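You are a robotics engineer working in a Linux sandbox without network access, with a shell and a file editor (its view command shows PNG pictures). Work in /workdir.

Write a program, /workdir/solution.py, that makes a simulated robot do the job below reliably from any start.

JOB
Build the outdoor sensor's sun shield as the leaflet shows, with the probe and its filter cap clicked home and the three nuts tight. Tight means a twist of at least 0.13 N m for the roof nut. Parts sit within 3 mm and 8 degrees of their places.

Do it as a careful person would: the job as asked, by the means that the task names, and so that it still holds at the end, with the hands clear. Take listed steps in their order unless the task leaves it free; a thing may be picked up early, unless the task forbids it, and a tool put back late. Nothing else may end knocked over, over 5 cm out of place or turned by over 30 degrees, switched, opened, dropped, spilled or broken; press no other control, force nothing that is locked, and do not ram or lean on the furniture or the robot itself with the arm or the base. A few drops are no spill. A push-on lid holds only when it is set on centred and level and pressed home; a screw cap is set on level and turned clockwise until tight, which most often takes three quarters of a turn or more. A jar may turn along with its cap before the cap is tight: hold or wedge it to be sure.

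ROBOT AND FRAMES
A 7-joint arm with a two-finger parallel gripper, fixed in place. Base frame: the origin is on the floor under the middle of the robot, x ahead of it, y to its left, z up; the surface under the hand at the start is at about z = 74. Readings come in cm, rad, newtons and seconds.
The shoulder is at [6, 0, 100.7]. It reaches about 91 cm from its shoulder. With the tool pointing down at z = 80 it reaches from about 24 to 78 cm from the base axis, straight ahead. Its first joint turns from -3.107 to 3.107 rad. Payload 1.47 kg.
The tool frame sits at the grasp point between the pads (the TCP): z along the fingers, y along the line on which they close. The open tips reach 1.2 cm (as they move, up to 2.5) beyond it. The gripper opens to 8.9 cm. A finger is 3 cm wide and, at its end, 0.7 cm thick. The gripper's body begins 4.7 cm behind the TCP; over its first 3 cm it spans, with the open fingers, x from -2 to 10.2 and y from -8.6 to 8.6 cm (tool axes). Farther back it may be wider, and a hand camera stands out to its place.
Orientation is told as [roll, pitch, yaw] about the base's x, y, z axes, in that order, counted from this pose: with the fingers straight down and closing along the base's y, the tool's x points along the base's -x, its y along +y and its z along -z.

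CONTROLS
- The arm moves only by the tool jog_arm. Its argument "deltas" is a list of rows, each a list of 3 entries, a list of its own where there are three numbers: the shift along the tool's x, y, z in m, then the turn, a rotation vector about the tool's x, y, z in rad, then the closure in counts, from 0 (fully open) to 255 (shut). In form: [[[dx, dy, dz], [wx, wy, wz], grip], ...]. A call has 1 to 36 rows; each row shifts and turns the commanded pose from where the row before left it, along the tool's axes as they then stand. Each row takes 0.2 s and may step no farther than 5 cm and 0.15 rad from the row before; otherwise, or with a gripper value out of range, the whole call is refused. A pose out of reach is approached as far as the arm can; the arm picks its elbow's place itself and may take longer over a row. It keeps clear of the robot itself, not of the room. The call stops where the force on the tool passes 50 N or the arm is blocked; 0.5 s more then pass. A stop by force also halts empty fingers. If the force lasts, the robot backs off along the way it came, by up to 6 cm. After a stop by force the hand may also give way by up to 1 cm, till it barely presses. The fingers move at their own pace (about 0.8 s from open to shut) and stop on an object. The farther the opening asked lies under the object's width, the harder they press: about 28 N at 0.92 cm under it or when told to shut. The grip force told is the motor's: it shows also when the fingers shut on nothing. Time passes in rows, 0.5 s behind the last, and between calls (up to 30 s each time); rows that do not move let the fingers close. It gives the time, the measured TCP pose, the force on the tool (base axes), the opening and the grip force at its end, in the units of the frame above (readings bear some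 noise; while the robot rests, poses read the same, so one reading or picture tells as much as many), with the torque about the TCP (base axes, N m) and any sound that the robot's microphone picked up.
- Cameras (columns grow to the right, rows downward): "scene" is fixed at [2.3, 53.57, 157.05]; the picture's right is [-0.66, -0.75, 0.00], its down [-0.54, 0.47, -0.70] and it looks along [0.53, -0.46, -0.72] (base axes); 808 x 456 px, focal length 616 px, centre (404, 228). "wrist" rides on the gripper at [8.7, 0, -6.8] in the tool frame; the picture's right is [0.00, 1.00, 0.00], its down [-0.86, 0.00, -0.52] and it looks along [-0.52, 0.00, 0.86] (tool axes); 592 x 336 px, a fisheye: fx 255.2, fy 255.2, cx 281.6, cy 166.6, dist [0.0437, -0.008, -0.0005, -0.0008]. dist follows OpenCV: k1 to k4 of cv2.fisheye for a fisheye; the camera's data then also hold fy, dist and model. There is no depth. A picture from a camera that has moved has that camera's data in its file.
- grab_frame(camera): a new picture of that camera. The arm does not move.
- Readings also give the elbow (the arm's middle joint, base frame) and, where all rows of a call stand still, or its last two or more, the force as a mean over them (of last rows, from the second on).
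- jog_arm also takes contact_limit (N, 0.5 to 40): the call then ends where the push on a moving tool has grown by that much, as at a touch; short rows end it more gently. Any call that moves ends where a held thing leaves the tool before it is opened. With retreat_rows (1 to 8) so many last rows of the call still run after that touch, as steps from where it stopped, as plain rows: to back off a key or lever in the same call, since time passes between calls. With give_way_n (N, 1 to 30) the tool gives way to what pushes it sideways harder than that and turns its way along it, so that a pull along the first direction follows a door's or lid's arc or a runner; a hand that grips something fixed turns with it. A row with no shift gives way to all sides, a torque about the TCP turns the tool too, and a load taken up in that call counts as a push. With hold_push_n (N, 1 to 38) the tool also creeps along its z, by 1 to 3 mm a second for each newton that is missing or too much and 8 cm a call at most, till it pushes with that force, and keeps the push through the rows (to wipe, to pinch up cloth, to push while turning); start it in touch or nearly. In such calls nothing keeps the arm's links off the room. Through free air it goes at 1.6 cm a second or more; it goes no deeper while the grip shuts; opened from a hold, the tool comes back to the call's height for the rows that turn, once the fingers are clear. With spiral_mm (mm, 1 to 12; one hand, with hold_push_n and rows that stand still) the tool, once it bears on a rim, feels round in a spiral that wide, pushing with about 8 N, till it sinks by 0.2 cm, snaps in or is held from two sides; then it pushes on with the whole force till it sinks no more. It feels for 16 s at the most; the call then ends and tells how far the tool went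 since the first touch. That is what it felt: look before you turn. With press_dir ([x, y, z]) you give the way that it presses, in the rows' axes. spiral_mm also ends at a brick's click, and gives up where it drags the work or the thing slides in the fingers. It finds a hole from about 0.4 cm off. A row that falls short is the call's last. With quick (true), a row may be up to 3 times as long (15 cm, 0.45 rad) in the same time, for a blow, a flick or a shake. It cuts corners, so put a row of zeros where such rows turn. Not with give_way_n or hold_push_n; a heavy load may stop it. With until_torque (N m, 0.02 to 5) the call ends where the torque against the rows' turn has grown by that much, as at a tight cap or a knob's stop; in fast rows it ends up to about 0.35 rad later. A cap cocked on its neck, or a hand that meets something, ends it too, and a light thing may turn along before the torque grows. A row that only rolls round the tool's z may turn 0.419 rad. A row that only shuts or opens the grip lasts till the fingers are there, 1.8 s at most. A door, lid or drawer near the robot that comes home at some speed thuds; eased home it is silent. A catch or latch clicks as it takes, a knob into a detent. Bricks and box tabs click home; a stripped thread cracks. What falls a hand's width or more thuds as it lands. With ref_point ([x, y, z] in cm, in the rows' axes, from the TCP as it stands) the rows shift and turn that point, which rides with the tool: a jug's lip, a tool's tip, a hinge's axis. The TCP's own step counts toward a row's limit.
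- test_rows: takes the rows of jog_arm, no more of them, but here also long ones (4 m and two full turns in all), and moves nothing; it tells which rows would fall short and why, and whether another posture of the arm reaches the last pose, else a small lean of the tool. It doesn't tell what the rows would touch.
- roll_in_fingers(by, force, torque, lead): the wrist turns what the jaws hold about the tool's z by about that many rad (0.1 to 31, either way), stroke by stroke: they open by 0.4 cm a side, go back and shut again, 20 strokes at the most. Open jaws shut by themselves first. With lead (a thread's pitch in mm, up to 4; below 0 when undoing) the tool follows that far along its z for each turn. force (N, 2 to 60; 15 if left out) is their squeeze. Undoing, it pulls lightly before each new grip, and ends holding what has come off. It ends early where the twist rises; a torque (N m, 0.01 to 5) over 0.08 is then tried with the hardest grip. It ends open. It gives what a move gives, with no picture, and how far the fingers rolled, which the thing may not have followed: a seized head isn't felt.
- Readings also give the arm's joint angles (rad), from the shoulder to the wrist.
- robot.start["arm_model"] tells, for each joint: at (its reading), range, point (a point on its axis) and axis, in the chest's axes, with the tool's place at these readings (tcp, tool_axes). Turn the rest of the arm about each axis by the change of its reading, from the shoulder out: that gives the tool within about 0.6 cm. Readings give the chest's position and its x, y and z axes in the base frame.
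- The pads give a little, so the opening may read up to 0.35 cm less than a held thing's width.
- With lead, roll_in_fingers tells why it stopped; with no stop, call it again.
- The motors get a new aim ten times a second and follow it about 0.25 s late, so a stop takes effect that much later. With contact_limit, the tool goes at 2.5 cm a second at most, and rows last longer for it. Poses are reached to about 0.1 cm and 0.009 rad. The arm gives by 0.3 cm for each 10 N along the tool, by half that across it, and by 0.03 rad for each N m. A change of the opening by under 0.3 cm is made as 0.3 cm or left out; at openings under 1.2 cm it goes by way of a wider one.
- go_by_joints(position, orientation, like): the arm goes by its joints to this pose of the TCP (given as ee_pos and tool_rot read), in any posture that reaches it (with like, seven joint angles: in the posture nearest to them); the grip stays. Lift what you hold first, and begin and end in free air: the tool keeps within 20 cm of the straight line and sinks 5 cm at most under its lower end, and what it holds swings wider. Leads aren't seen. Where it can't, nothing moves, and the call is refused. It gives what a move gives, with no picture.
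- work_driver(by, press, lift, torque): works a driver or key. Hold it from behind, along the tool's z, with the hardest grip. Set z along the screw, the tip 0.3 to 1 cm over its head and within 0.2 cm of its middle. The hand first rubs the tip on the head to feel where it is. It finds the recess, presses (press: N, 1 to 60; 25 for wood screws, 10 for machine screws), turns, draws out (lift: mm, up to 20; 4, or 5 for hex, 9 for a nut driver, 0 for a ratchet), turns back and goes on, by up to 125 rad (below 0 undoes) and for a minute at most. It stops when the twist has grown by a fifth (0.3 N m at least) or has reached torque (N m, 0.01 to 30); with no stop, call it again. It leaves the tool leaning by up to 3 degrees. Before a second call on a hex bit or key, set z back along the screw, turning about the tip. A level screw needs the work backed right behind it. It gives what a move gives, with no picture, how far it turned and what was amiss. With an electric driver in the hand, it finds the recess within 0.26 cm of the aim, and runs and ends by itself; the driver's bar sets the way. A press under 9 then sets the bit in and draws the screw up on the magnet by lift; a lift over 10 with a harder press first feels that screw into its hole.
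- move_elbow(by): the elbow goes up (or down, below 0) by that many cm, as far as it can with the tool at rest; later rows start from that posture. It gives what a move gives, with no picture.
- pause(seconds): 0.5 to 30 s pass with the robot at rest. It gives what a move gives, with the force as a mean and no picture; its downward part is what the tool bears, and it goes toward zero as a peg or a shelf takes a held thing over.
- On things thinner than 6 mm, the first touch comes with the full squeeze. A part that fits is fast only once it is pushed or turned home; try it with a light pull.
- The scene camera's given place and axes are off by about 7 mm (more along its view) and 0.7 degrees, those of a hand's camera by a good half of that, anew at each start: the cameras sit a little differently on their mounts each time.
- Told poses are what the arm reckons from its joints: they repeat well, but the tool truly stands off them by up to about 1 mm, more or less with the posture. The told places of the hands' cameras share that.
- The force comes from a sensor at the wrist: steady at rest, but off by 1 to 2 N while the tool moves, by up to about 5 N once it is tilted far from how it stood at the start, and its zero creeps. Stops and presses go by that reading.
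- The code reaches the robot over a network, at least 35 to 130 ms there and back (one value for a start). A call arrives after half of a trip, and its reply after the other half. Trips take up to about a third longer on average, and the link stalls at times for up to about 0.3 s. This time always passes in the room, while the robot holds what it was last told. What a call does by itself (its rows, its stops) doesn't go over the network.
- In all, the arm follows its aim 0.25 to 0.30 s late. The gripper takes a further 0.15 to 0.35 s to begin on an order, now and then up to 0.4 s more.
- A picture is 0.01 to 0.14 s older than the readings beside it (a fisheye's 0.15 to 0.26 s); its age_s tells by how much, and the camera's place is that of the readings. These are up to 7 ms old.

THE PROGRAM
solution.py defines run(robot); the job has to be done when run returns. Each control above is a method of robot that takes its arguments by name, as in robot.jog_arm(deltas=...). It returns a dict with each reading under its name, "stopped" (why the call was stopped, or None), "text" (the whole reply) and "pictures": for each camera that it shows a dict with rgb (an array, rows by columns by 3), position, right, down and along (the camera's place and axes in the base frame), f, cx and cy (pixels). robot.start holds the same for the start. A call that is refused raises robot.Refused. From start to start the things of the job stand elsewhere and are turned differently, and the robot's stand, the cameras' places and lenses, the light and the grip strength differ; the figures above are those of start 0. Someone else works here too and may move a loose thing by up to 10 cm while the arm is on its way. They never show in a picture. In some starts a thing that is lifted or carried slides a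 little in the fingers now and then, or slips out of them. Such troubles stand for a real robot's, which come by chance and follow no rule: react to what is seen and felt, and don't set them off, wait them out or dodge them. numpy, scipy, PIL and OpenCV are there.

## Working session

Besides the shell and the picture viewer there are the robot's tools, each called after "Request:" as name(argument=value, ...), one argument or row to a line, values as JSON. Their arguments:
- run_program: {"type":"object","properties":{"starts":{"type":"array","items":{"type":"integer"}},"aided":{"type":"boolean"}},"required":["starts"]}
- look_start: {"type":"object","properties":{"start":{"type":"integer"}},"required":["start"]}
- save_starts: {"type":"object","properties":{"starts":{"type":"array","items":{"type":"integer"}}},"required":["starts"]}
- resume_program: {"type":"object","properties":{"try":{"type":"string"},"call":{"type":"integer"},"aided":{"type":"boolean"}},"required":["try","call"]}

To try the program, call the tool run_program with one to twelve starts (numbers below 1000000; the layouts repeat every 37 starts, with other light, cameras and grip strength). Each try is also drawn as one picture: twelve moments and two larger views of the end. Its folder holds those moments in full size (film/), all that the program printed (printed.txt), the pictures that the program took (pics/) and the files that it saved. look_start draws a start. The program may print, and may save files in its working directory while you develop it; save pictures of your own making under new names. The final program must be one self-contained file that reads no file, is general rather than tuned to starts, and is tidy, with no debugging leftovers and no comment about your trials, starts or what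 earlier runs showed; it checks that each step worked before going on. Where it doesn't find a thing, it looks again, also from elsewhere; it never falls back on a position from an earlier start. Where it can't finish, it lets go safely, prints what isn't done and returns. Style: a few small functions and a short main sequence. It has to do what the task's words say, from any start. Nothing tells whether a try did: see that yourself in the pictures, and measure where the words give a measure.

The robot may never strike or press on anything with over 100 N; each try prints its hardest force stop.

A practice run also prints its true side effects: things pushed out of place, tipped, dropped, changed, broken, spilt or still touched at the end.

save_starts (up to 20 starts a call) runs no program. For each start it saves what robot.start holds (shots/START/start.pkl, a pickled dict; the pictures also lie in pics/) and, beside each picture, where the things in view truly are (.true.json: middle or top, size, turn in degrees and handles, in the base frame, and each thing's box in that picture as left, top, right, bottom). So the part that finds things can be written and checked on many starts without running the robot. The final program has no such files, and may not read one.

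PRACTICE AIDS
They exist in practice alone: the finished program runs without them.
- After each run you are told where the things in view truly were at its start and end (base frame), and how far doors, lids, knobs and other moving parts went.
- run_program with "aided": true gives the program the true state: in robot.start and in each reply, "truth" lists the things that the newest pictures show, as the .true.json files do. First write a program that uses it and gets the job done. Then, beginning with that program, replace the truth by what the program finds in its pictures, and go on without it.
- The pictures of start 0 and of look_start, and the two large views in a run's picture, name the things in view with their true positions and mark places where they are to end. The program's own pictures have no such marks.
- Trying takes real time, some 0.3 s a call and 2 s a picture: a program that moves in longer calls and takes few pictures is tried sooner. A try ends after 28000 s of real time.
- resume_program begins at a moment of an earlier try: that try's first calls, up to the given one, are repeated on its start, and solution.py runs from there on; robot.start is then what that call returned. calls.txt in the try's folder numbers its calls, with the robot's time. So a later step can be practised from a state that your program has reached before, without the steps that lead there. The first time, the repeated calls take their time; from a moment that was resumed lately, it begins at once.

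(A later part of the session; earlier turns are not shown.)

```bash
cd /workdir && ls && wc -l src/*.py
```

```text
data
dev
old
pics
runs
shots
solution.py
src
start0
t2.py
tr.py
v
  195 src/a_geom.py
  126 src/b_vision.py
  313 src/c_find.py
  164 src/d_arm.py
  170 src/e_bench.py
  119 src/f_grasp.py
  424 src/g_job.py
 1511 total
```

```bash
cd /workdir && cat src/a_geom.py src/b_vision.py
```

```text
"""Builds the outdoor sensor's sun shield as its leaflet shows.

Lengths are in cm and angles in rad; a pose is a 4 x 4 matrix in the base frame. A part's own
frame sits at the middle of its lower end, with z toward the end that is up in the finished shield.
"""
import collections
import contextlib
import functools
import itertools

import cv2
import numpy as np
from scipy.ndimage import gaussian_filter1d
from scipy.spatial.transform import Rotation

inv, norm, DEG = np.linalg.inv, np.linalg.norm, np.pi / 180
TABLE, BOARD = 74.0, 75.0
THIRDS = np.arange(3) * 120 * DEG
ROD_CIRCLE, ROD_TOP = 3.2, 15.8


class Retry(Exception):
    """A part slipped, was moved or did not go on: it has to be looked for again."""


class GiveUp(Exception):
    """The job cannot go on."""


# ---------------------------------------------------------------- poses and shapes

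def pose(place=(0, 0, 0), turn=(0, 0, 0)):
    result = np.eye(4)
    result[:3, :3], result[:3, 3] = cv2.Rodrigues(np.array(turn, float))[0], place
    return result


def spin(angle):
    return pose(turn=(0, 0, angle))


def about(point, turn):
    return pose(point, turn) @ pose(-np.asarray(point))


def raised(frame, by):
    return pose((0, 0, by)) @ frame


def carry(frame, points):
    return np.asarray(points, float) @ frame[:3, :3].T + frame[:3, 3]


def turn_of(frame):
    return Rotation.from_matrix(frame[:3, :3]).as_rotvec()


def unit(vectors):
    return vectors / (norm(vectors, axis=-1, keepdims=True) + 1e-12)


def toward(angle):
    return np.stack([np.cos(angle), np.sin(angle), 0 * angle], -1)


def bearing(vector):
    return np.arctan2(vector[1], vector[0])


def wrap(angle, period=2 * np.pi):
    return (angle + period / 2) % period - period / 2


class Piece:
    """A solid of revolution, given by its outline of (radius, height) pairs from below."""

    def __init__(self, outline, bore=0.0, at=(0, 0, 0)):
        self.radii, self.heights = np.array(outline, float).T
        self.bore, self.at = bore, np.array(at, float)
        self.middle = self.at + (0, 0, (self.heights[0] + self.heights[-1]) / 2)
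        self.size = np.hypot(self.radii.max(), np.ptp(self.heights) / 2)

    def gap(self, points):
        """About how far the points lie outside the solid; below zero inside it."""
        x, y, z = np.moveaxis(points - self.at, -1, 0)
        radius = np.hypot(x, y)
        wall = np.maximum(radius - np.interp(z, self.heights, self.radii), self.bore - radius if self.bore else -9)
        return np.maximum(wall, np.maximum(self.heights[0] - z, z - self.heights[-1]))

    def edges(self, eye):
        """Points and tangents of the circles and of the sides as seen from the eye."""
        circles = list(zip(self.radii, self.heights))
        if self.bore:
            circles.append((self.bore, self.heights[-1 if eye[2] > self.middle[2] else 0]))
        points, tangents = [], []
        for radius, height in circles:
            angles = np.linspace(0, 2 * np.pi, 16 + int(12 * radius), endpoint=False)
            points.append(radius * toward(angles) + (0, 0, height))
            tangents.append(toward(angles + np.pi / 2))
        away = eye - self.at
        for k in np.flatnonzero((np.diff(self.radii) == 0) & (self.radii[1:] < norm(away[:2]))):
            heights = np.arange(self.heights[k] + 0.15, self.heights[k + 1] - 0.1, 0.15)
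            for side in (-1, 1):
                angle = bearing(away) + side * np.arccos(self.radii[k] / norm(away[:2]))
                points.append(self.radii[k] * toward(angle) + np.outer(heights, (0, 0, 1)))
                tangents.append(np.tile((0, 0, 1), (len(heights), 1)))
        return np.vstack(points) + self.at, np.vstack(tangents)

    def skin(self):
        heights = np.arange(self.heights[0], self.heights[-1], 0.6)
        circles = [*zip(self.radii, self.heights), *zip(np.interp(heights, self.heights, self.radii), heights)]
        return self.at + np.vstack([radius * toward(np.linspace(0, 2 * np.pi, 6 + int(7 * radius), endpoint=False))
                                    + (0, 0, height) for radius, height in circles])


def three(outline):
    return [Piece(outline, at=ROD_CIRCLE * toward(angle)) for angle in THIRDS]


LOUVRE = [(5.4, 0.24), (4.0, 1.6), (2.43, 1.6), (2.43, 2.4)]
SHAPES = {
    'foot': [Piece([(5.7, 0), (5.7, 1.2), (4.59, 1.2), (4.59, 1.78), (0.93, 1.78), (0.93, 3.0)]),
             *three([(0.235, 1.8), (0.235, ROD_TOP - 0.08), (0.165, ROD_TOP)])],
    'ring': [Piece(LOUVRE, 2.11), *three([(0.3, 1.6)])],
    'shut louvre': [Piece(LOUVRE), *three([(0.3, 1.6)])],
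    'roof': [Piece([(6.0, 0.2), (5.0, 1.2), (0.78, 1.2), (0.78, 2.32)]), *three([(0.3, 1.2)])],
    'probe': [Piece([(0.17, 0), (0.39, 0.28), (0.39, 1), (0.69, 1), (0.69, 5), (0.47, 5), (0.47, 5.97), (0.31, 6.2)])],
    'cap': [Piece([(0.8, 0), (0.8, 2.1), (0.7, 2.2)])],
    'sleeve': [Piece([(0.6, 0), (0.6, 1.8)], 0.37)],
    'nut': [Piece([(0.62, 0), (0.62, 1.1), (0.99, 1.1), (0.99, 2.19)], 0.27)],
    'holder': [Piece([(0.89, -0.2), (0.89, 1.0)])],
    'peg': [Piece([(0.25, 0), (0.25, 0.8)])],
}
SKINS = {kind: np.vstack([piece.skin() for piece in pieces]) for kind, pieces in SHAPES.items()}
DISCS = ('foot', 'ring', 'shut louvre', 'roof')


class Thing:
    """A part with its pose. Of a sleeve, and of a cap until its mouth is seen, either end may be the top."""

    def __init__(self, kind, frame):
        self.kind, self.pose, self.pieces = kind, frame, SHAPES[kind]
        self.either_way = kind == 'sleeve'

    @property
    def radius(self):
        return self.pieces[0].radii.max()

    @property
    def height(self):
        return self.pieces[0].heights[-1]

    @property
    def middle(self):
        return carry(self.pose, self.pieces[0].middle)

    @property
    def axis(self):
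        return self.pose[:3, 2]

    @property
    def lying(self):
        return abs(self.axis[2]) < 0.7

    def skin(self):
        return carry(self.pose, SKINS[self.kind])

    def point_along(self, direction):
        """Takes the end that points in this direction for the top."""
        self.either_way = self.kind == 'sleeve'
        if self.axis @ direction < 0:
            self.pose = self.pose @ pose((0, 0, self.height), (np.pi, 0, 0))


def move(things, motion):
    for thing in things:
        thing.pose = motion @ thing.pose


def tip_reach(opening):
    """How far the fingertips stand beyond the TCP."""
    return np.sqrt(30.25 - (opening / 2 - 0.9) ** 2) - 3.0


def hand_boxes(opening):
    """Lower and upper corners, in the tool frame, of boxes around the fingers, the body and the camera."""
    tip, inner = tip_reach(opening), opening / 2
    boxes = []
    for half, thickness, back, front in ((1.5, 0.75, tip - 1.6, tip), (1.5, 1.25, tip - 3.8, tip - 1.6),
                                         (1.9, 3.2, -4.7, tip - 3.8)):
        boxes += [[(-half, inner, back), (half, inner + thickness, front)],
                  [(-half, -inner - thickness, back), (half, -inner, front)]]
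    wide = max(5.2, inner + 4.15)
    return np.array(boxes + [[(-2.3, -wide, -7.7), (2.7, wide, -4.67)], [(-4.0, -5.0, -20), (4.7, 5.0, -7.7)],
                             [(2.2, -2.3, -9.3), (10.2, 2.3, -4.7)]])


# ---------------------------------------------------------------- pictures and fitting

def sample(image, pixels):
    flat = np.float32(pixels).reshape(-1, pixels.shape[-2], 2)
    values = cv2.remap(image, flat, None, cv2.INTER_LINEAR, borderMode=cv2.BORDER_REPLICATE)
    return values.reshape(pixels.shape[:-1] + image.shape[2:])


class View:
    """A picture with its camera. mount corrects the camera's told pose and is shared by all wrist views."""

    def __init__(self, picture, mount=None, tool=None, opening=0.0):
        self.rgb, self.tool, self.opening = np.float32(picture['rgb']), tool, opening
        self.mount = np.zeros(6) if mount is None else mount
        left, _, right = np.linalg.svd(np.column_stack([picture[name] for name in ('right', 'down', 'along')]))
        self.told = pose(picture['position'])
        self.told[:3, :3] = left @ right
        self.focal = np.array([picture['f'], picture.get('fy', picture['f'])])
        self.centre = np.array([picture['cx'], picture['cy']])
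        self.bend = np.r_[picture['dist'][::-1], 1] if picture.get('model') == 'fisheye' else None

    @property
    def pose(self):
        return self.told @ pose(self.mount[:3], self.mount[3:])

    @property
    def eye(self):
        return self.pose[:3, 3]

    def project(self, points):
        local = carry(inv(self.pose), points)
        angle = np.arctan2(norm(local[..., :2], axis=-1), local[..., 2])
        radius = np.tan(np.minimum(angle, 1.5)) if self.bend is None else angle * np.polyval(self.bend, angle ** 2)
        return unit(local[..., :2]) * radius[..., None] * self.focal + self.centre

    def sees(self, points, blockers=(), owner=None):
        """Which points lie in the picture, hidden neither by the fingers nor by the blockers."""
        pixels, eye = self.project(points), self.eye
        seen = np.all((pixels > 4) & (pixels < np.array(self.rgb.shape[1::-1]) - 5), -1)
        if self.tool is not None:
            seen &= norm(pixels - self.centre, axis=-1) < 275
            start = carry(inv(self.tool), eye)
            rays = carry(inv(self.tool), points) - start + 1e-9
            for low, high in hand_boxes(self.opening)[:-2]:
                pad = 0.0 if owner and norm(owner.middle - self.tool[:3, 3]) < 5 else 0.25
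                ends = np.stack([(low - (0.25, pad, 0.25) - start) / rays, (high + (0.25, pad, 0.25) - start) / rays])
                seen &= ends.min(0).max(-1) > np.minimum(ends.max(0).min(-1), 0.99)
        for thing in blockers:
            local = carry(inv(thing.pose), points[seen])
            rays = unit(carry(inv(thing.pose), eye) - local)
            free = np.ones(len(local), bool)
            for piece in thing.pieces:
                nearest = np.sum((piece.middle - local) * rays, -1)
                near = norm(local + nearest[:, None] * rays - piece.middle, axis=-1) < piece.size + 0.2
                if piece.heights[-1] > piece.heights[0] and near.any():
                    steps = np.maximum(nearest[near, None] + np.linspace(-1, 1, 48) * piece.size, 0.1)
                    gaps = piece.gap(local[near, None] + steps[..., None] * rays[near, None])
                    free[near] &= gaps.min(1) > (-0.02 if thing is owner else 0.15)
            seen[seen] = free
        return seen

    def outline(self, thing, blockers=None, pieces=None):
        """The thing's visible edge points, their pixels, the edges' normals in the picture and in space."""
        eye = carry(inv(thing.pose), self.eye)
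        points, tangents = map(np.vstack, zip(*[piece.edges(eye) for piece in pieces or thing.pieces]))
        points, tangents = carry(thing.pose, points), tangents @ thing.pose[:3, :3].T
        seen = self.sees(points, [] if blockers is None else {thing, *blockers}, thing)
        points, tangents = points[seen], tangents[seen]
        pixels = self.project(points)
        slopes = (self.project(points[:, None] + 0.01 * np.eye(3)) - pixels[:, None]) / 0.01
        normals = unit(np.einsum('ni,nij->nj', tangents, slopes))[:, ::-1] * (1, -1)
        return points, pixels, normals, np.einsum('nij,nj->ni', slopes, normals)

    def find_edges(self, pixels, normals, reach):
        """Offset along each normal of the best edge within reach (pixels), and how clear it is (0 to 1)."""
        if not len(pixels):
            return np.zeros(0), np.zeros(0)
        steps = np.arange(-reach - 2, reach + 2.1, 0.5)
        lines = pixels[:, None] + steps[:, None] * normals[:, None]
        along = (normals[:, ::-1] * (0.7, -0.7))[:, None]
        profiles = sum(sample(self.rgb, lines + side * along) for side in (-1, 0, 1)) / 3
        slope = norm(gaussian_filter1d(profiles, 1.0, axis=1, order=1, mode='nearest'), axis=-1)[:, 3:-3] * 2
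        before, peak, after = slope[:, :-2], slope[:, 1:-1], slope[:, 2:]
        offsets = steps[4:-4] + 0.25 * (before - after) / np.minimum(before - 2 * peak + after, -1e-3)
        clear = ((peak >= before) & (peak > after)) * peak ** 2 / (peak ** 2 + 15 ** 2)
        best = np.arange(len(pixels)), np.argmax(clear * np.exp(-0.3 * (steps[4:-4] / reach) ** 2), 1)
        return np.clip(offsets[best], -reach - 1, reach + 1), clear[best]


def agreement(views, thing, blockers=None, pieces=None):
    """The share of the thing's visible edges that the pictures show where they are expected."""
    found = [view.find_edges(*view.outline(thing, blockers, pieces)[1:3], 1.0)[1] for view in views]
    return np.concatenate(found).sum() / (sum(map(len, found)) + 5)


def fit(views, groups, blockers=(), reaches=(5, 4, 3, 2, 1.5, 1.5), mount_play=None):
    """Moves each group of things as one body until its edges lie on those in the pictures.

    groups holds (things, play): how far they may shift along and turn about the base's axes, as six
    spreads or a covariance. With mount_play the wrist camera's mount is corrected too.
    """
    plays = [play for _, play in groups] + [np.full(6, 1e-6) if mount_play is None else mount_play]
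    stiffness, total = np.zeros((6 * len(plays),) * 2), np.zeros(6 * len(plays))
    for k, play in enumerate(map(np.array, plays)):
        stiffness[6 * k:6 * k + 6, 6 * k:6 * k + 6] = inv(play if play.ndim == 2 else np.diag(play ** 2))
    for reach in reaches:
        rows, offsets, weights = [np.zeros((0, len(total)))], [np.zeros(0)], [np.zeros(0)]
        for view, (k, (things, _)) in itertools.product(views, enumerate(groups)):
            for thing in things:
                points, pixels, normals, pulls = view.outline(thing, [*things, *blockers])
                offset, clear = view.find_edges(pixels, normals, reach)
                row, axes = np.zeros((len(points), len(total))), view.pose[:3, :3]
                row[:, 6 * k:6 * k + 6] = np.hstack([pulls, np.cross(points - things[0].middle, pulls)])
                row[:, -6:] = -np.hstack([pulls @ axes, np.cross(points - view.eye, pulls) @ axes])
                rows.append(row), offsets.append(offset), weights.append(clear)
        rows, offsets, weights = np.vstack(rows), np.concatenate(offsets), np.concatenate(weights)
        step = np.zeros(len(total))
        for _ in range(5):
            weighted = rows.T * (weights / (1 + ((offsets - rows @ step) / (0.3 * reach)) ** 2))
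            step = np.linalg.solve(weighted @ rows + stiffness, weighted @ offsets - stiffness @ total)
        total += step
        for (things, _), change in zip(groups, step.reshape(-1, 6)):
            move(things, pose(change[:3]) @ about(things[0].middle, change[3:]))
        views[0].mount += step[-6:] * (mount_play is not None)
```

```bash
cd /workdir && cat src/c_find.py
```

```text
# ---------------------------------------------------------------- finding things

def play(across, up, tilt, yaw):
    """Spreads of a pose for fit(): cm across and up, degrees of tilt and yaw."""
    return np.array([across, across, up, tilt * DEG, tilt * DEG, yaw * DEG]) + 1e-5


def level_grid(centre, span, cell):
    steps = np.arange(-round(span / cell), round(span / cell) + 1) * cell
    return centre + np.stack(np.meshgrid(steps, steps, [0.0]), -1)[:, :, 0]


def circle(radius, height, count=24):
    return radius * toward(np.linspace(0, 2 * np.pi, count, endpoint=False)) + (0, 0, height)


def apart(first, second):
    return norm(np.subtract(first, second)[..., :2], axis=-1)


def paint(mask, outlines):
    for outline in outlines:
        cv2.fillConvexPoly(mask, cv2.convexHull(np.int32(np.round(outline * 8))), 1, shift=3)
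    return mask


def slices(thing, shrink=0.0):
    """The thing as convex slices, each given by the points of its two circles."""
    for piece in thing.pieces:
        heights = np.clip(piece.heights, piece.heights[0] + shrink, piece.heights[-1] - shrink)
        circles = [carry(thing.pose, piece.at + circle(*place)) for place in zip(piece.radii - shrink, heights)]
        yield from (np.vstack(circles[k:k + 2]) for k in np.flatnonzero(np.diff(heights)))


def open_pixels(view, things):
    """1 where the picture shows neither these things, nor the fingers, nor the lens's rim."""
    outlines = [view.project(points) for thing in things for points in slices(thing)]
    mask = paint(np.zeros(view.rgb.shape[:2], np.uint8), outlines)
    if view.tool is not None:
        for low, high in hand_boxes(view.opening)[:-2]:
            paint(mask, [view.project(carry(view.tool, list(itertools.product(*np.linspace(low, high, 4).T))))])
        mask[norm(np.indices(mask.shape)[::-1].T - view.centre, axis=-1).T > 280] = 1
    mask[[0, -1]] = mask[:, [0, -1]] = 1
    return np.float32(1 - cv2.dilate(mask, np.ones((5, 5))))


@functools.lru_cache(8)
def tints(view):
    """Per pixel, from -1 (no) to 1 (yes): whether it is board green, orange or ochre, black, or blue."""
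    smooth = cv2.GaussianBlur(view.rgb, (0, 0), 0.7)
    red, green, blue = np.moveaxis(smooth, -1, 0)
    greenness, warmth = (green - red) / (green + red + 10), (red - blue) / (red + blue + 20)
    blueness = np.minimum((blue - green) / (blue + green + 20) - 0.14, greenness) / 0.06
    board = np.minimum((greenness - 0.13) / 0.05, -blueness)
    balanced = smooth / (np.median(smooth[board > 1], 0) if np.any(board > 1) else np.float32([52, 88, 83]))
    shade = balanced[..., 1]
    redder, bluer = ((balanced[..., k] - shade) / (shade + 0.05) for k in (0, 2))
    grey = np.minimum((redder + bluer) / 2 - 0.06, bluer - 0.03) / 0.04
    black = np.min([np.maximum(grey, (0.25 - shade) / 0.1), (1.4 - shade) / 0.2, (0.15 - warmth) / 0.08], 0)
    signs = dict(board=board, warm=(warmth - 0.22) / 0.1, black=np.maximum(black, blueness), blue=blueness)
    return {name: np.clip(sign, -1, 1) for name, sign in signs.items()}


def filling(view, part):
    """How well the picture shows a small part's colour where the part is expected, from -1 to 1."""
    mask = paint(np.zeros(view.rgb.shape[:2], np.float32), map(view.project, slices(part, 0.1))) * open_pixels(view, [])
    return np.sum(mask * tints(view)['warm' if part.kind in ('cap', 'sleeve') else 'black']) / (mask.sum() + 1)


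def laid_flat(views, images, grid):
    return [sample(image, view.project(grid)) for view, image in zip(views, images)]


def shade_of(view, thing, radius, height, rank):
    return np.percentile(sample(view.rgb, view.project(carry(thing.pose, circle(radius, height))))[..., 0], rank)


def nearest_view(views, point):
    return max(views, key=lambda view: view.sees(point + 4 * toward(THIRDS)).sum() - norm(view.eye - point) / 100)


def find_board(views, around):
    """The green board's frame, x pointing away from the robot, and its half sizes."""
    grid = level_grid((*around[:2], BOARD), 66, 0.15)
    votes = sum(sample(tints(view)['board'] * open_pixels(view, []), view.project(grid))
                / norm(grid - view.eye, axis=-1) ** 4 for view in views)
    green = cv2.morphologyEx(np.uint8(votes > 0), cv2.MORPH_OPEN, np.ones((9, 9)))
    count, labels, stats, _ = cv2.connectedComponentsWithStats(cv2.dilate(green, np.ones((15, 15))))
    if count < 2 or stats[1:, 4].max() < 25000:
        return None
    cells = grid[(labels == 1 + stats[1:, 4].argmax()) & (green > 0), :2]
    corners = cv2.boxPoints(cv2.minAreaRect(np.float32(cells)))
    depth, length = sorted([corners[1] - corners[0], corners[2] - corners[1]], key=norm)
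    centre = corners.mean(0)
    frame = pose((*centre, BOARD), (0, 0, bearing(depth * np.sign(depth @ centre))))
    return frame, np.array([norm(depth), norm(length)]) / 2 + 0.15


def find_circles(views, radius, centre, span, hidden=()):
    """(strength, middle) of the level circles of this radius around the centre, at its height."""
    cell, best = 0.25, 0
    grid, offsets = level_grid(centre, span + radius, cell), level_grid(0, radius + 1, cell)
    band = np.exp(-((norm(offsets, axis=-1) - radius) / 0.25) ** 2)
    double = 2 * np.arctan2(offsets[..., 1], offsets[..., 0])
    for view in views:
        flat, seen = laid_flat([view] * 2, (view.rgb, open_pixels(view, hidden)), grid)
        slopes = (cv2.Scharr(flat, -1, 1, 0) + 1j * cv2.Scharr(flat, -1, 0, 1)) / 32
        edges = (slopes ** 2).sum(-1) / ((np.abs(slopes) ** 2).sum(-1) + 12 ** 2) * seen
        best = np.maximum(best, (cv2.filter2D(edges.real, -1, band * np.cos(double))
                                 + cv2.filter2D(edges.imag, -1, band * np.sin(double))) / band.sum())
    peaks = (best > 0.3) & (best == cv2.dilate(best, np.ones((21, 21)))) & (apart(grid, centre) < span)
    return sorted(zip(best[peaks], grid[peaks]), key=lambda found: -found[0])


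def find_turn(views, thing, blockers=None):
    """The turn about its axis that brings a disc's holes, or the foot's rods, onto those in the pictures."""
    options = [Thing(thing.kind, thing.pose @ spin(angle)) for angle in np.arange(-60, 60, 2) * DEG]
    best = max(options, key=lambda option: agreement(views, option, blockers, option.pieces[1:]))
    return best.pose @ inv(thing.pose)


def fit_disc(view, disc, up, blockers):
    """Fits a disc whose height may be off by so much; gives how well the picture shows it, and the disc."""
    fit([view], [([disc], play(0.5, up, 3, 0))], blockers, (4, 3, 2))
    disc.pose = find_turn([view], disc) @ disc.pose
    fit([view], [([disc], play(0.2, up, 3, 5))], blockers, (2, 1.5))
    is_open = shade_of(view, disc, 1.4, 2.4, 25) < 0.75 * shade_of(view, disc, 4.6, 1.0, 50)
    return agreement([view], disc, blockers) * (disc.kind == 'roof' or is_open == (disc.kind == 'ring')), disc


def discs_at(view, kinds, middle, bench):
    """(share, disc) for what may show as a circle around the middle: a disc that lies flat, or one propped up."""
    def start(kind, height, slant):
        on_sight = view.eye + (middle - view.eye) * (height + 0.2 - view.eye[2]) / (middle[2] - view.eye[2])
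        return Thing(kind, pose(on_sight - (0, 0, 0.2), slant))

    fits = [fit_disc(view, start(kind, bench.surface(middle), np.zeros(3)), 0.02, bench.built) for kind in kinds]
    for kind in kinds if max(share for share, _ in fits) < 0.6 else ():
        options = [start(kind, BOARD + 1.0, slant) for slant in (np.zeros(3), *circle(0.3, 0, 6))]
        for disc in options:
            fit([view], [([disc], play(0.5, 0.8, 8, 0))], bench.built, (12, 9, 7, 5, 3, 2))
        disc = max(options, key=lambda option: agreement([view], option, bench.built))
        share, disc = fit_disc(view, disc, 0.4, bench.built)
        fits.append((share - 0.1, disc))
    return fits


def find_discs(views, centre, span, bench):
    """The loose rings, the shut louvre and the roof around the centre."""
    circles, fits, discs = [], [], []
    for kinds, level in itertools.product((('ring', 'shut louvre'), ('roof',)), (BOARD, TABLE, BOARD + 1.3)):
        found = find_circles(views, SHAPES[kinds[0]][0].radii[0], (*centre[:2], level + 0.2), span, bench.built)
        circles += [(strength + 0.1 * (level == BOARD), middle, kinds) for strength, middle in found]
    for _, middle, kinds in sorted(circles, key=lambda option: -option[0]):
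        settled = bench.built + [disc for share, disc in fits if share > 0.55]
        if bench.beyond(middle) < 1 and all(apart(other.middle, middle) > 4 for other in settled):
            fits += discs_at(nearest_view(views, middle), kinds, middle, bench)
    for share, disc in sorted(fits, key=lambda found: -found[0]):
        if share > 0.3 and all(apart(other.middle, disc.middle) > 4 for other in discs + bench.built):
            discs.append(disc); note('disc', disc.kind, share, disc.middle)
    return discs


def rim_of(disc):
    rim = Thing(disc.kind, pose((*disc.middle[:2], BOARD)))
    rim.pieces = [Piece([(disc.radius, disc.pieces[0].heights[0])])]
    return rim


def fit_stack(views, built, motion, blockers=()):
    """Fits the foot and its top part, trying around this motion; gives how well they are seen, and the motion."""
    fits = []
    for shift in (np.zeros(3), *circle(0.25, 0, 6)):
        stack = [Thing(thing.kind, pose(shift) @ motion @ thing.pose) for thing in built]
        shown = stack[:1] + [thing for thing in stack[1:] if thing.kind in DISCS or len(stack) < 4][-1:]
        others = [thing for thing in (*stack, *blockers) if thing not in shown]
        fit(views, [(shown, play(0.3, 0.06, 0.1, 2))], others, (4, 3, 2, 1.5, 1.5))
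        shares = [agreement(views, thing, shown + others) for thing in shown if thing.kind in DISCS]
        fits.append((np.mean(shares) - 0.08 * norm(shift), stack[0].pose @ inv(built[0].pose)))
    return max(fits, key=lambda found: found[0])


def find_foot(views, built, span):
    """Moves the foot, with all that is built on it, to where the pictures show it; tells whether they do."""
    foot, top, options = built[0], [thing for thing in built if thing.kind in DISCS][-1], []
    radius, height = (4.59, 1.78) if top is foot else (top.pieces[0].radii[0], 0.2)
    centre = carry(top.pose, (0, 0, height))
    for _, middle in find_circles(views, radius, centre, span)[:3]:
        for start in level_grid(middle - centre, 0.7 * (top is not foot), 0.7).reshape(-1, 3):
            disc = Thing(top.kind, pose(start) @ top.pose)
            disc.pieces = disc.pieces[:1]
            fit(views, [([disc], play(0.5, 0, 0, 0))], (), (5, 4, 3, 2))
            options.append((agreement(views, disc, []), disc.pose @ inv(top.pose)))
    share, motion = max(options, key=lambda option: option[0], default=(0, None))
    if share > 0.25:
        stack = [Thing(thing.kind, motion @ thing.pose) for thing in built]
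        turned = find_turn(views, stack[0], [thing for thing in stack if thing.kind in DISCS][1:][-1:]) @ motion
        fits = [fit_stack(views, built, start) for start in (motion, turned)]
        share, motion = fits[int(fits[1][0] > fits[0][0] + 0.03)]
    if share > 0.25:
        move(built, motion)
    return share > 0.25


def resting(kind, place, tilt, heading=0.0):
    """A small part at rest with its middle over the place: upright (tilt 0), lying, or upside down."""
    part = Thing(kind, pose(place, (0, 0, heading)) @ pose(turn=(0, tilt, 0)) @ pose(-SHAPES[kind][0].middle))
    part.pose = raised(part.pose, part.radius if part.lying else part.height / 2)
    part.either_way = kind in ('sleeve', 'cap')
    if kind == 'probe' and not part.lying:
        part.pose, part.pieces = raised(part.pose, 0.2), part.pieces + SHAPES['holder']
    return part


def best_match(views, signs, options, spot):
    """Shifts each option over the flattened pictures; gives score, fill and the option that best covers its tint."""
    cell, best = 0.1, (0, 0, None)
    span, leeway = (7, 3) if options[0].kind == 'probe' else (3.5, 1.2)
    sheets, shifts = laid_flat(views, signs, level_grid(spot, span + leeway, cell)), level_grid(0, leeway, cell)
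    for thing in options:
        scores, area, parts = 0, 1, list(slices(thing, 0.08))
        for view, sheet in zip(views, sheets):
            shadows = [view.eye + (points - view.eye) * (spot[2] - view.eye[2]) / (points[:, 2:] - view.eye[2])
                       for points in parts]
            mask = paint(np.zeros((2 * round(span / cell) + 1,) * 2, np.float32),
                         [(shadow - spot + span)[:, :2] / cell for shadow in shadows])
            scores = scores + cv2.matchTemplate(sheet, mask, cv2.TM_CCORR)
            area = area + cv2.matchTemplate(np.abs(sheet), mask, cv2.TM_CCORR)
        top = np.unravel_index(scores.argmax(), scores.shape)
        if scores[top] > best[0]:
            best, thing.pose = (scores[top], scores[top] / area[top], thing), pose(shifts[top]) @ thing.pose
    return best


def kinds_at(view, tint, spot):
    """The kinds of small part that the colours around the spot allow."""
    pixels = view.project(level_grid(spot, 1.0 if tint == 'warm' else 5.5, 0.1))
    if tint == 'black':
        near_blue = np.sum(sample(tints(view)['blue'], pixels) > 0) > 20
        return ['probe'] * int(near_blue) + ['nut']
    weights = np.maximum(sample(tints(view)['warm'], pixels).ravel(), 1e-6)
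    red, green, blue = np.average(sample(view.rgb, pixels).reshape(-1, 3), 0, weights)
    return ['sleeve' if red - green > 0.52 * (red - blue) else 'cap']


def attitudes(kind):
    """The tilts at which a small part can rest, each with the headings at which it looks different."""
    headings = np.arange(0, 180 if kind in ('cap', 'sleeve') else 360, 15) * DEG
    return [(0, [0]), (np.pi / 2, headings)] + [(np.pi, [0])] * (kind == 'nut')


def identify(views, signs, kinds, spot, bench):
    """The small part, of one of these kinds, whose shape and edges best suit the pictures of the spot, or None."""
    foot, reach, found = bench.built[0].middle, bench.built[0].radius + 0.5, []
    for floor, kind in itertools.product(set(bench.surface(level_grid(spot, 1.2, 1.2)).ravel()), kinds):
        for tilt, headings in attitudes(kind):
            options = [resting(kind, (*spot[:2], floor), tilt, heading) for heading in headings]
            score, fill, part = best_match(views, signs, options, spot)
            if fill > 0.4 and bench.surface(part.middle) == floor and apart(part.middle, foot) > reach:
                fit(views, [([part], play(0.15, 0.02, 0.1, 5 * part.lying))], bench.built, (3, 2, 1.5))
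                found.append((score, agreement(views, part, bench.built), part))
    top = max((score for score, _, _ in found), default=1)
    return max(found, key=lambda match: match[0] / top + match[1], default=[None])[-1]


def find_small(views, centre, span, bench, known):
    """The probe, the cap, the sleeves and the nuts around the centre."""
    grid, things = level_grid((*centre[:2], BOARD + 0.3), span, 0.2), []
    inside = (apart(grid, centre) < span) & (bench.beyond(grid) < 0)
    for tint in ('warm', 'black'):
        hidden = bench.built + (known + things) * (tint == 'black')
        signs = [tints(view)[tint] * open_pixels(view, hidden) for view in views]
        votes = cv2.GaussianBlur(sum(laid_flat(views, signs, grid)), (0, 0), 1.5) * inside
        for _ in range(16):
            if votes.max() < 0.3:
                break
            spot = grid[np.unravel_index(votes.argmax(), votes.shape)]
            votes[apart(grid, spot) < 1] = 0
            part = identify(views, signs, kinds_at(nearest_view(views, spot), tint, spot), spot, bench)
            if part:
                things.append(part)
                signs = [sign * open_pixels(view, [part]) for view, sign in zip(views, signs)]
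                votes = np.minimum(votes, cv2.GaussianBlur(sum(laid_flat(views, signs, grid)), (0, 0), 1.5))
    return things


def find_pegs(views, bench):
    """The empty pegs, which show as dark dots on the board."""
    grid, dark, seen = level_grid((*bench.frame[:2, 3], BOARD + 0.3), 45, 0.15), 0, 1
    for view in views:
        green, clear = laid_flat([view] * 2, (view.rgb[..., 1], open_pixels(view, bench.things)), grid)
        green = cv2.GaussianBlur(green, (0, 0), 1) + 1
        around = cv2.morphologyEx(green, cv2.MORPH_CLOSE, np.ones((9, 9)))
        dark, seen = dark + clear * (1 - green / around), seen + clear
    dark = dark / seen * np.all(np.abs(carry(inv(bench.frame), grid)[..., :2]) < bench.half - 2, -1)
    spots = grid[(dark > 0.18) & (dark == cv2.dilate(dark, np.ones((15, 15))))]
    return [Thing('peg', pose((*spot[:2], BOARD))) for spot in spots
            if all(apart(spot, thing.middle) > thing.radius + 1 for thing in bench.things)]


def find_mouth(view, cap):
    """Makes the cap's mouth its lower end, if the picture shows which end that is."""
    facing = unit(view.eye - cap.middle) @ cap.axis
    inner, outer = (carry(cap.pose, np.vstack([circle(radius, cap.height * (facing > 0)) for radius in radii]))
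                    for radii in ((0.15, 0.3, 0.45), (0.6, 0.7)))
    red = cv2.GaussianBlur(view.rgb[..., 0], (0, 0), 1)
    middle, rim = (sample(red, view.project(points)) for points in (inner, outer))
    shade = np.percentile(middle, 15) / (np.percentile(rim, 85) + 1)
    note('mouth', facing, shade)
    if abs(facing) > 0.65 and not 0.38 < shade < 0.52 and view.sees(inner[:48], owner=cap).all():
        cap.point_along((view.eye - cap.middle) * (-1 if shade < 0.45 else 1))
```

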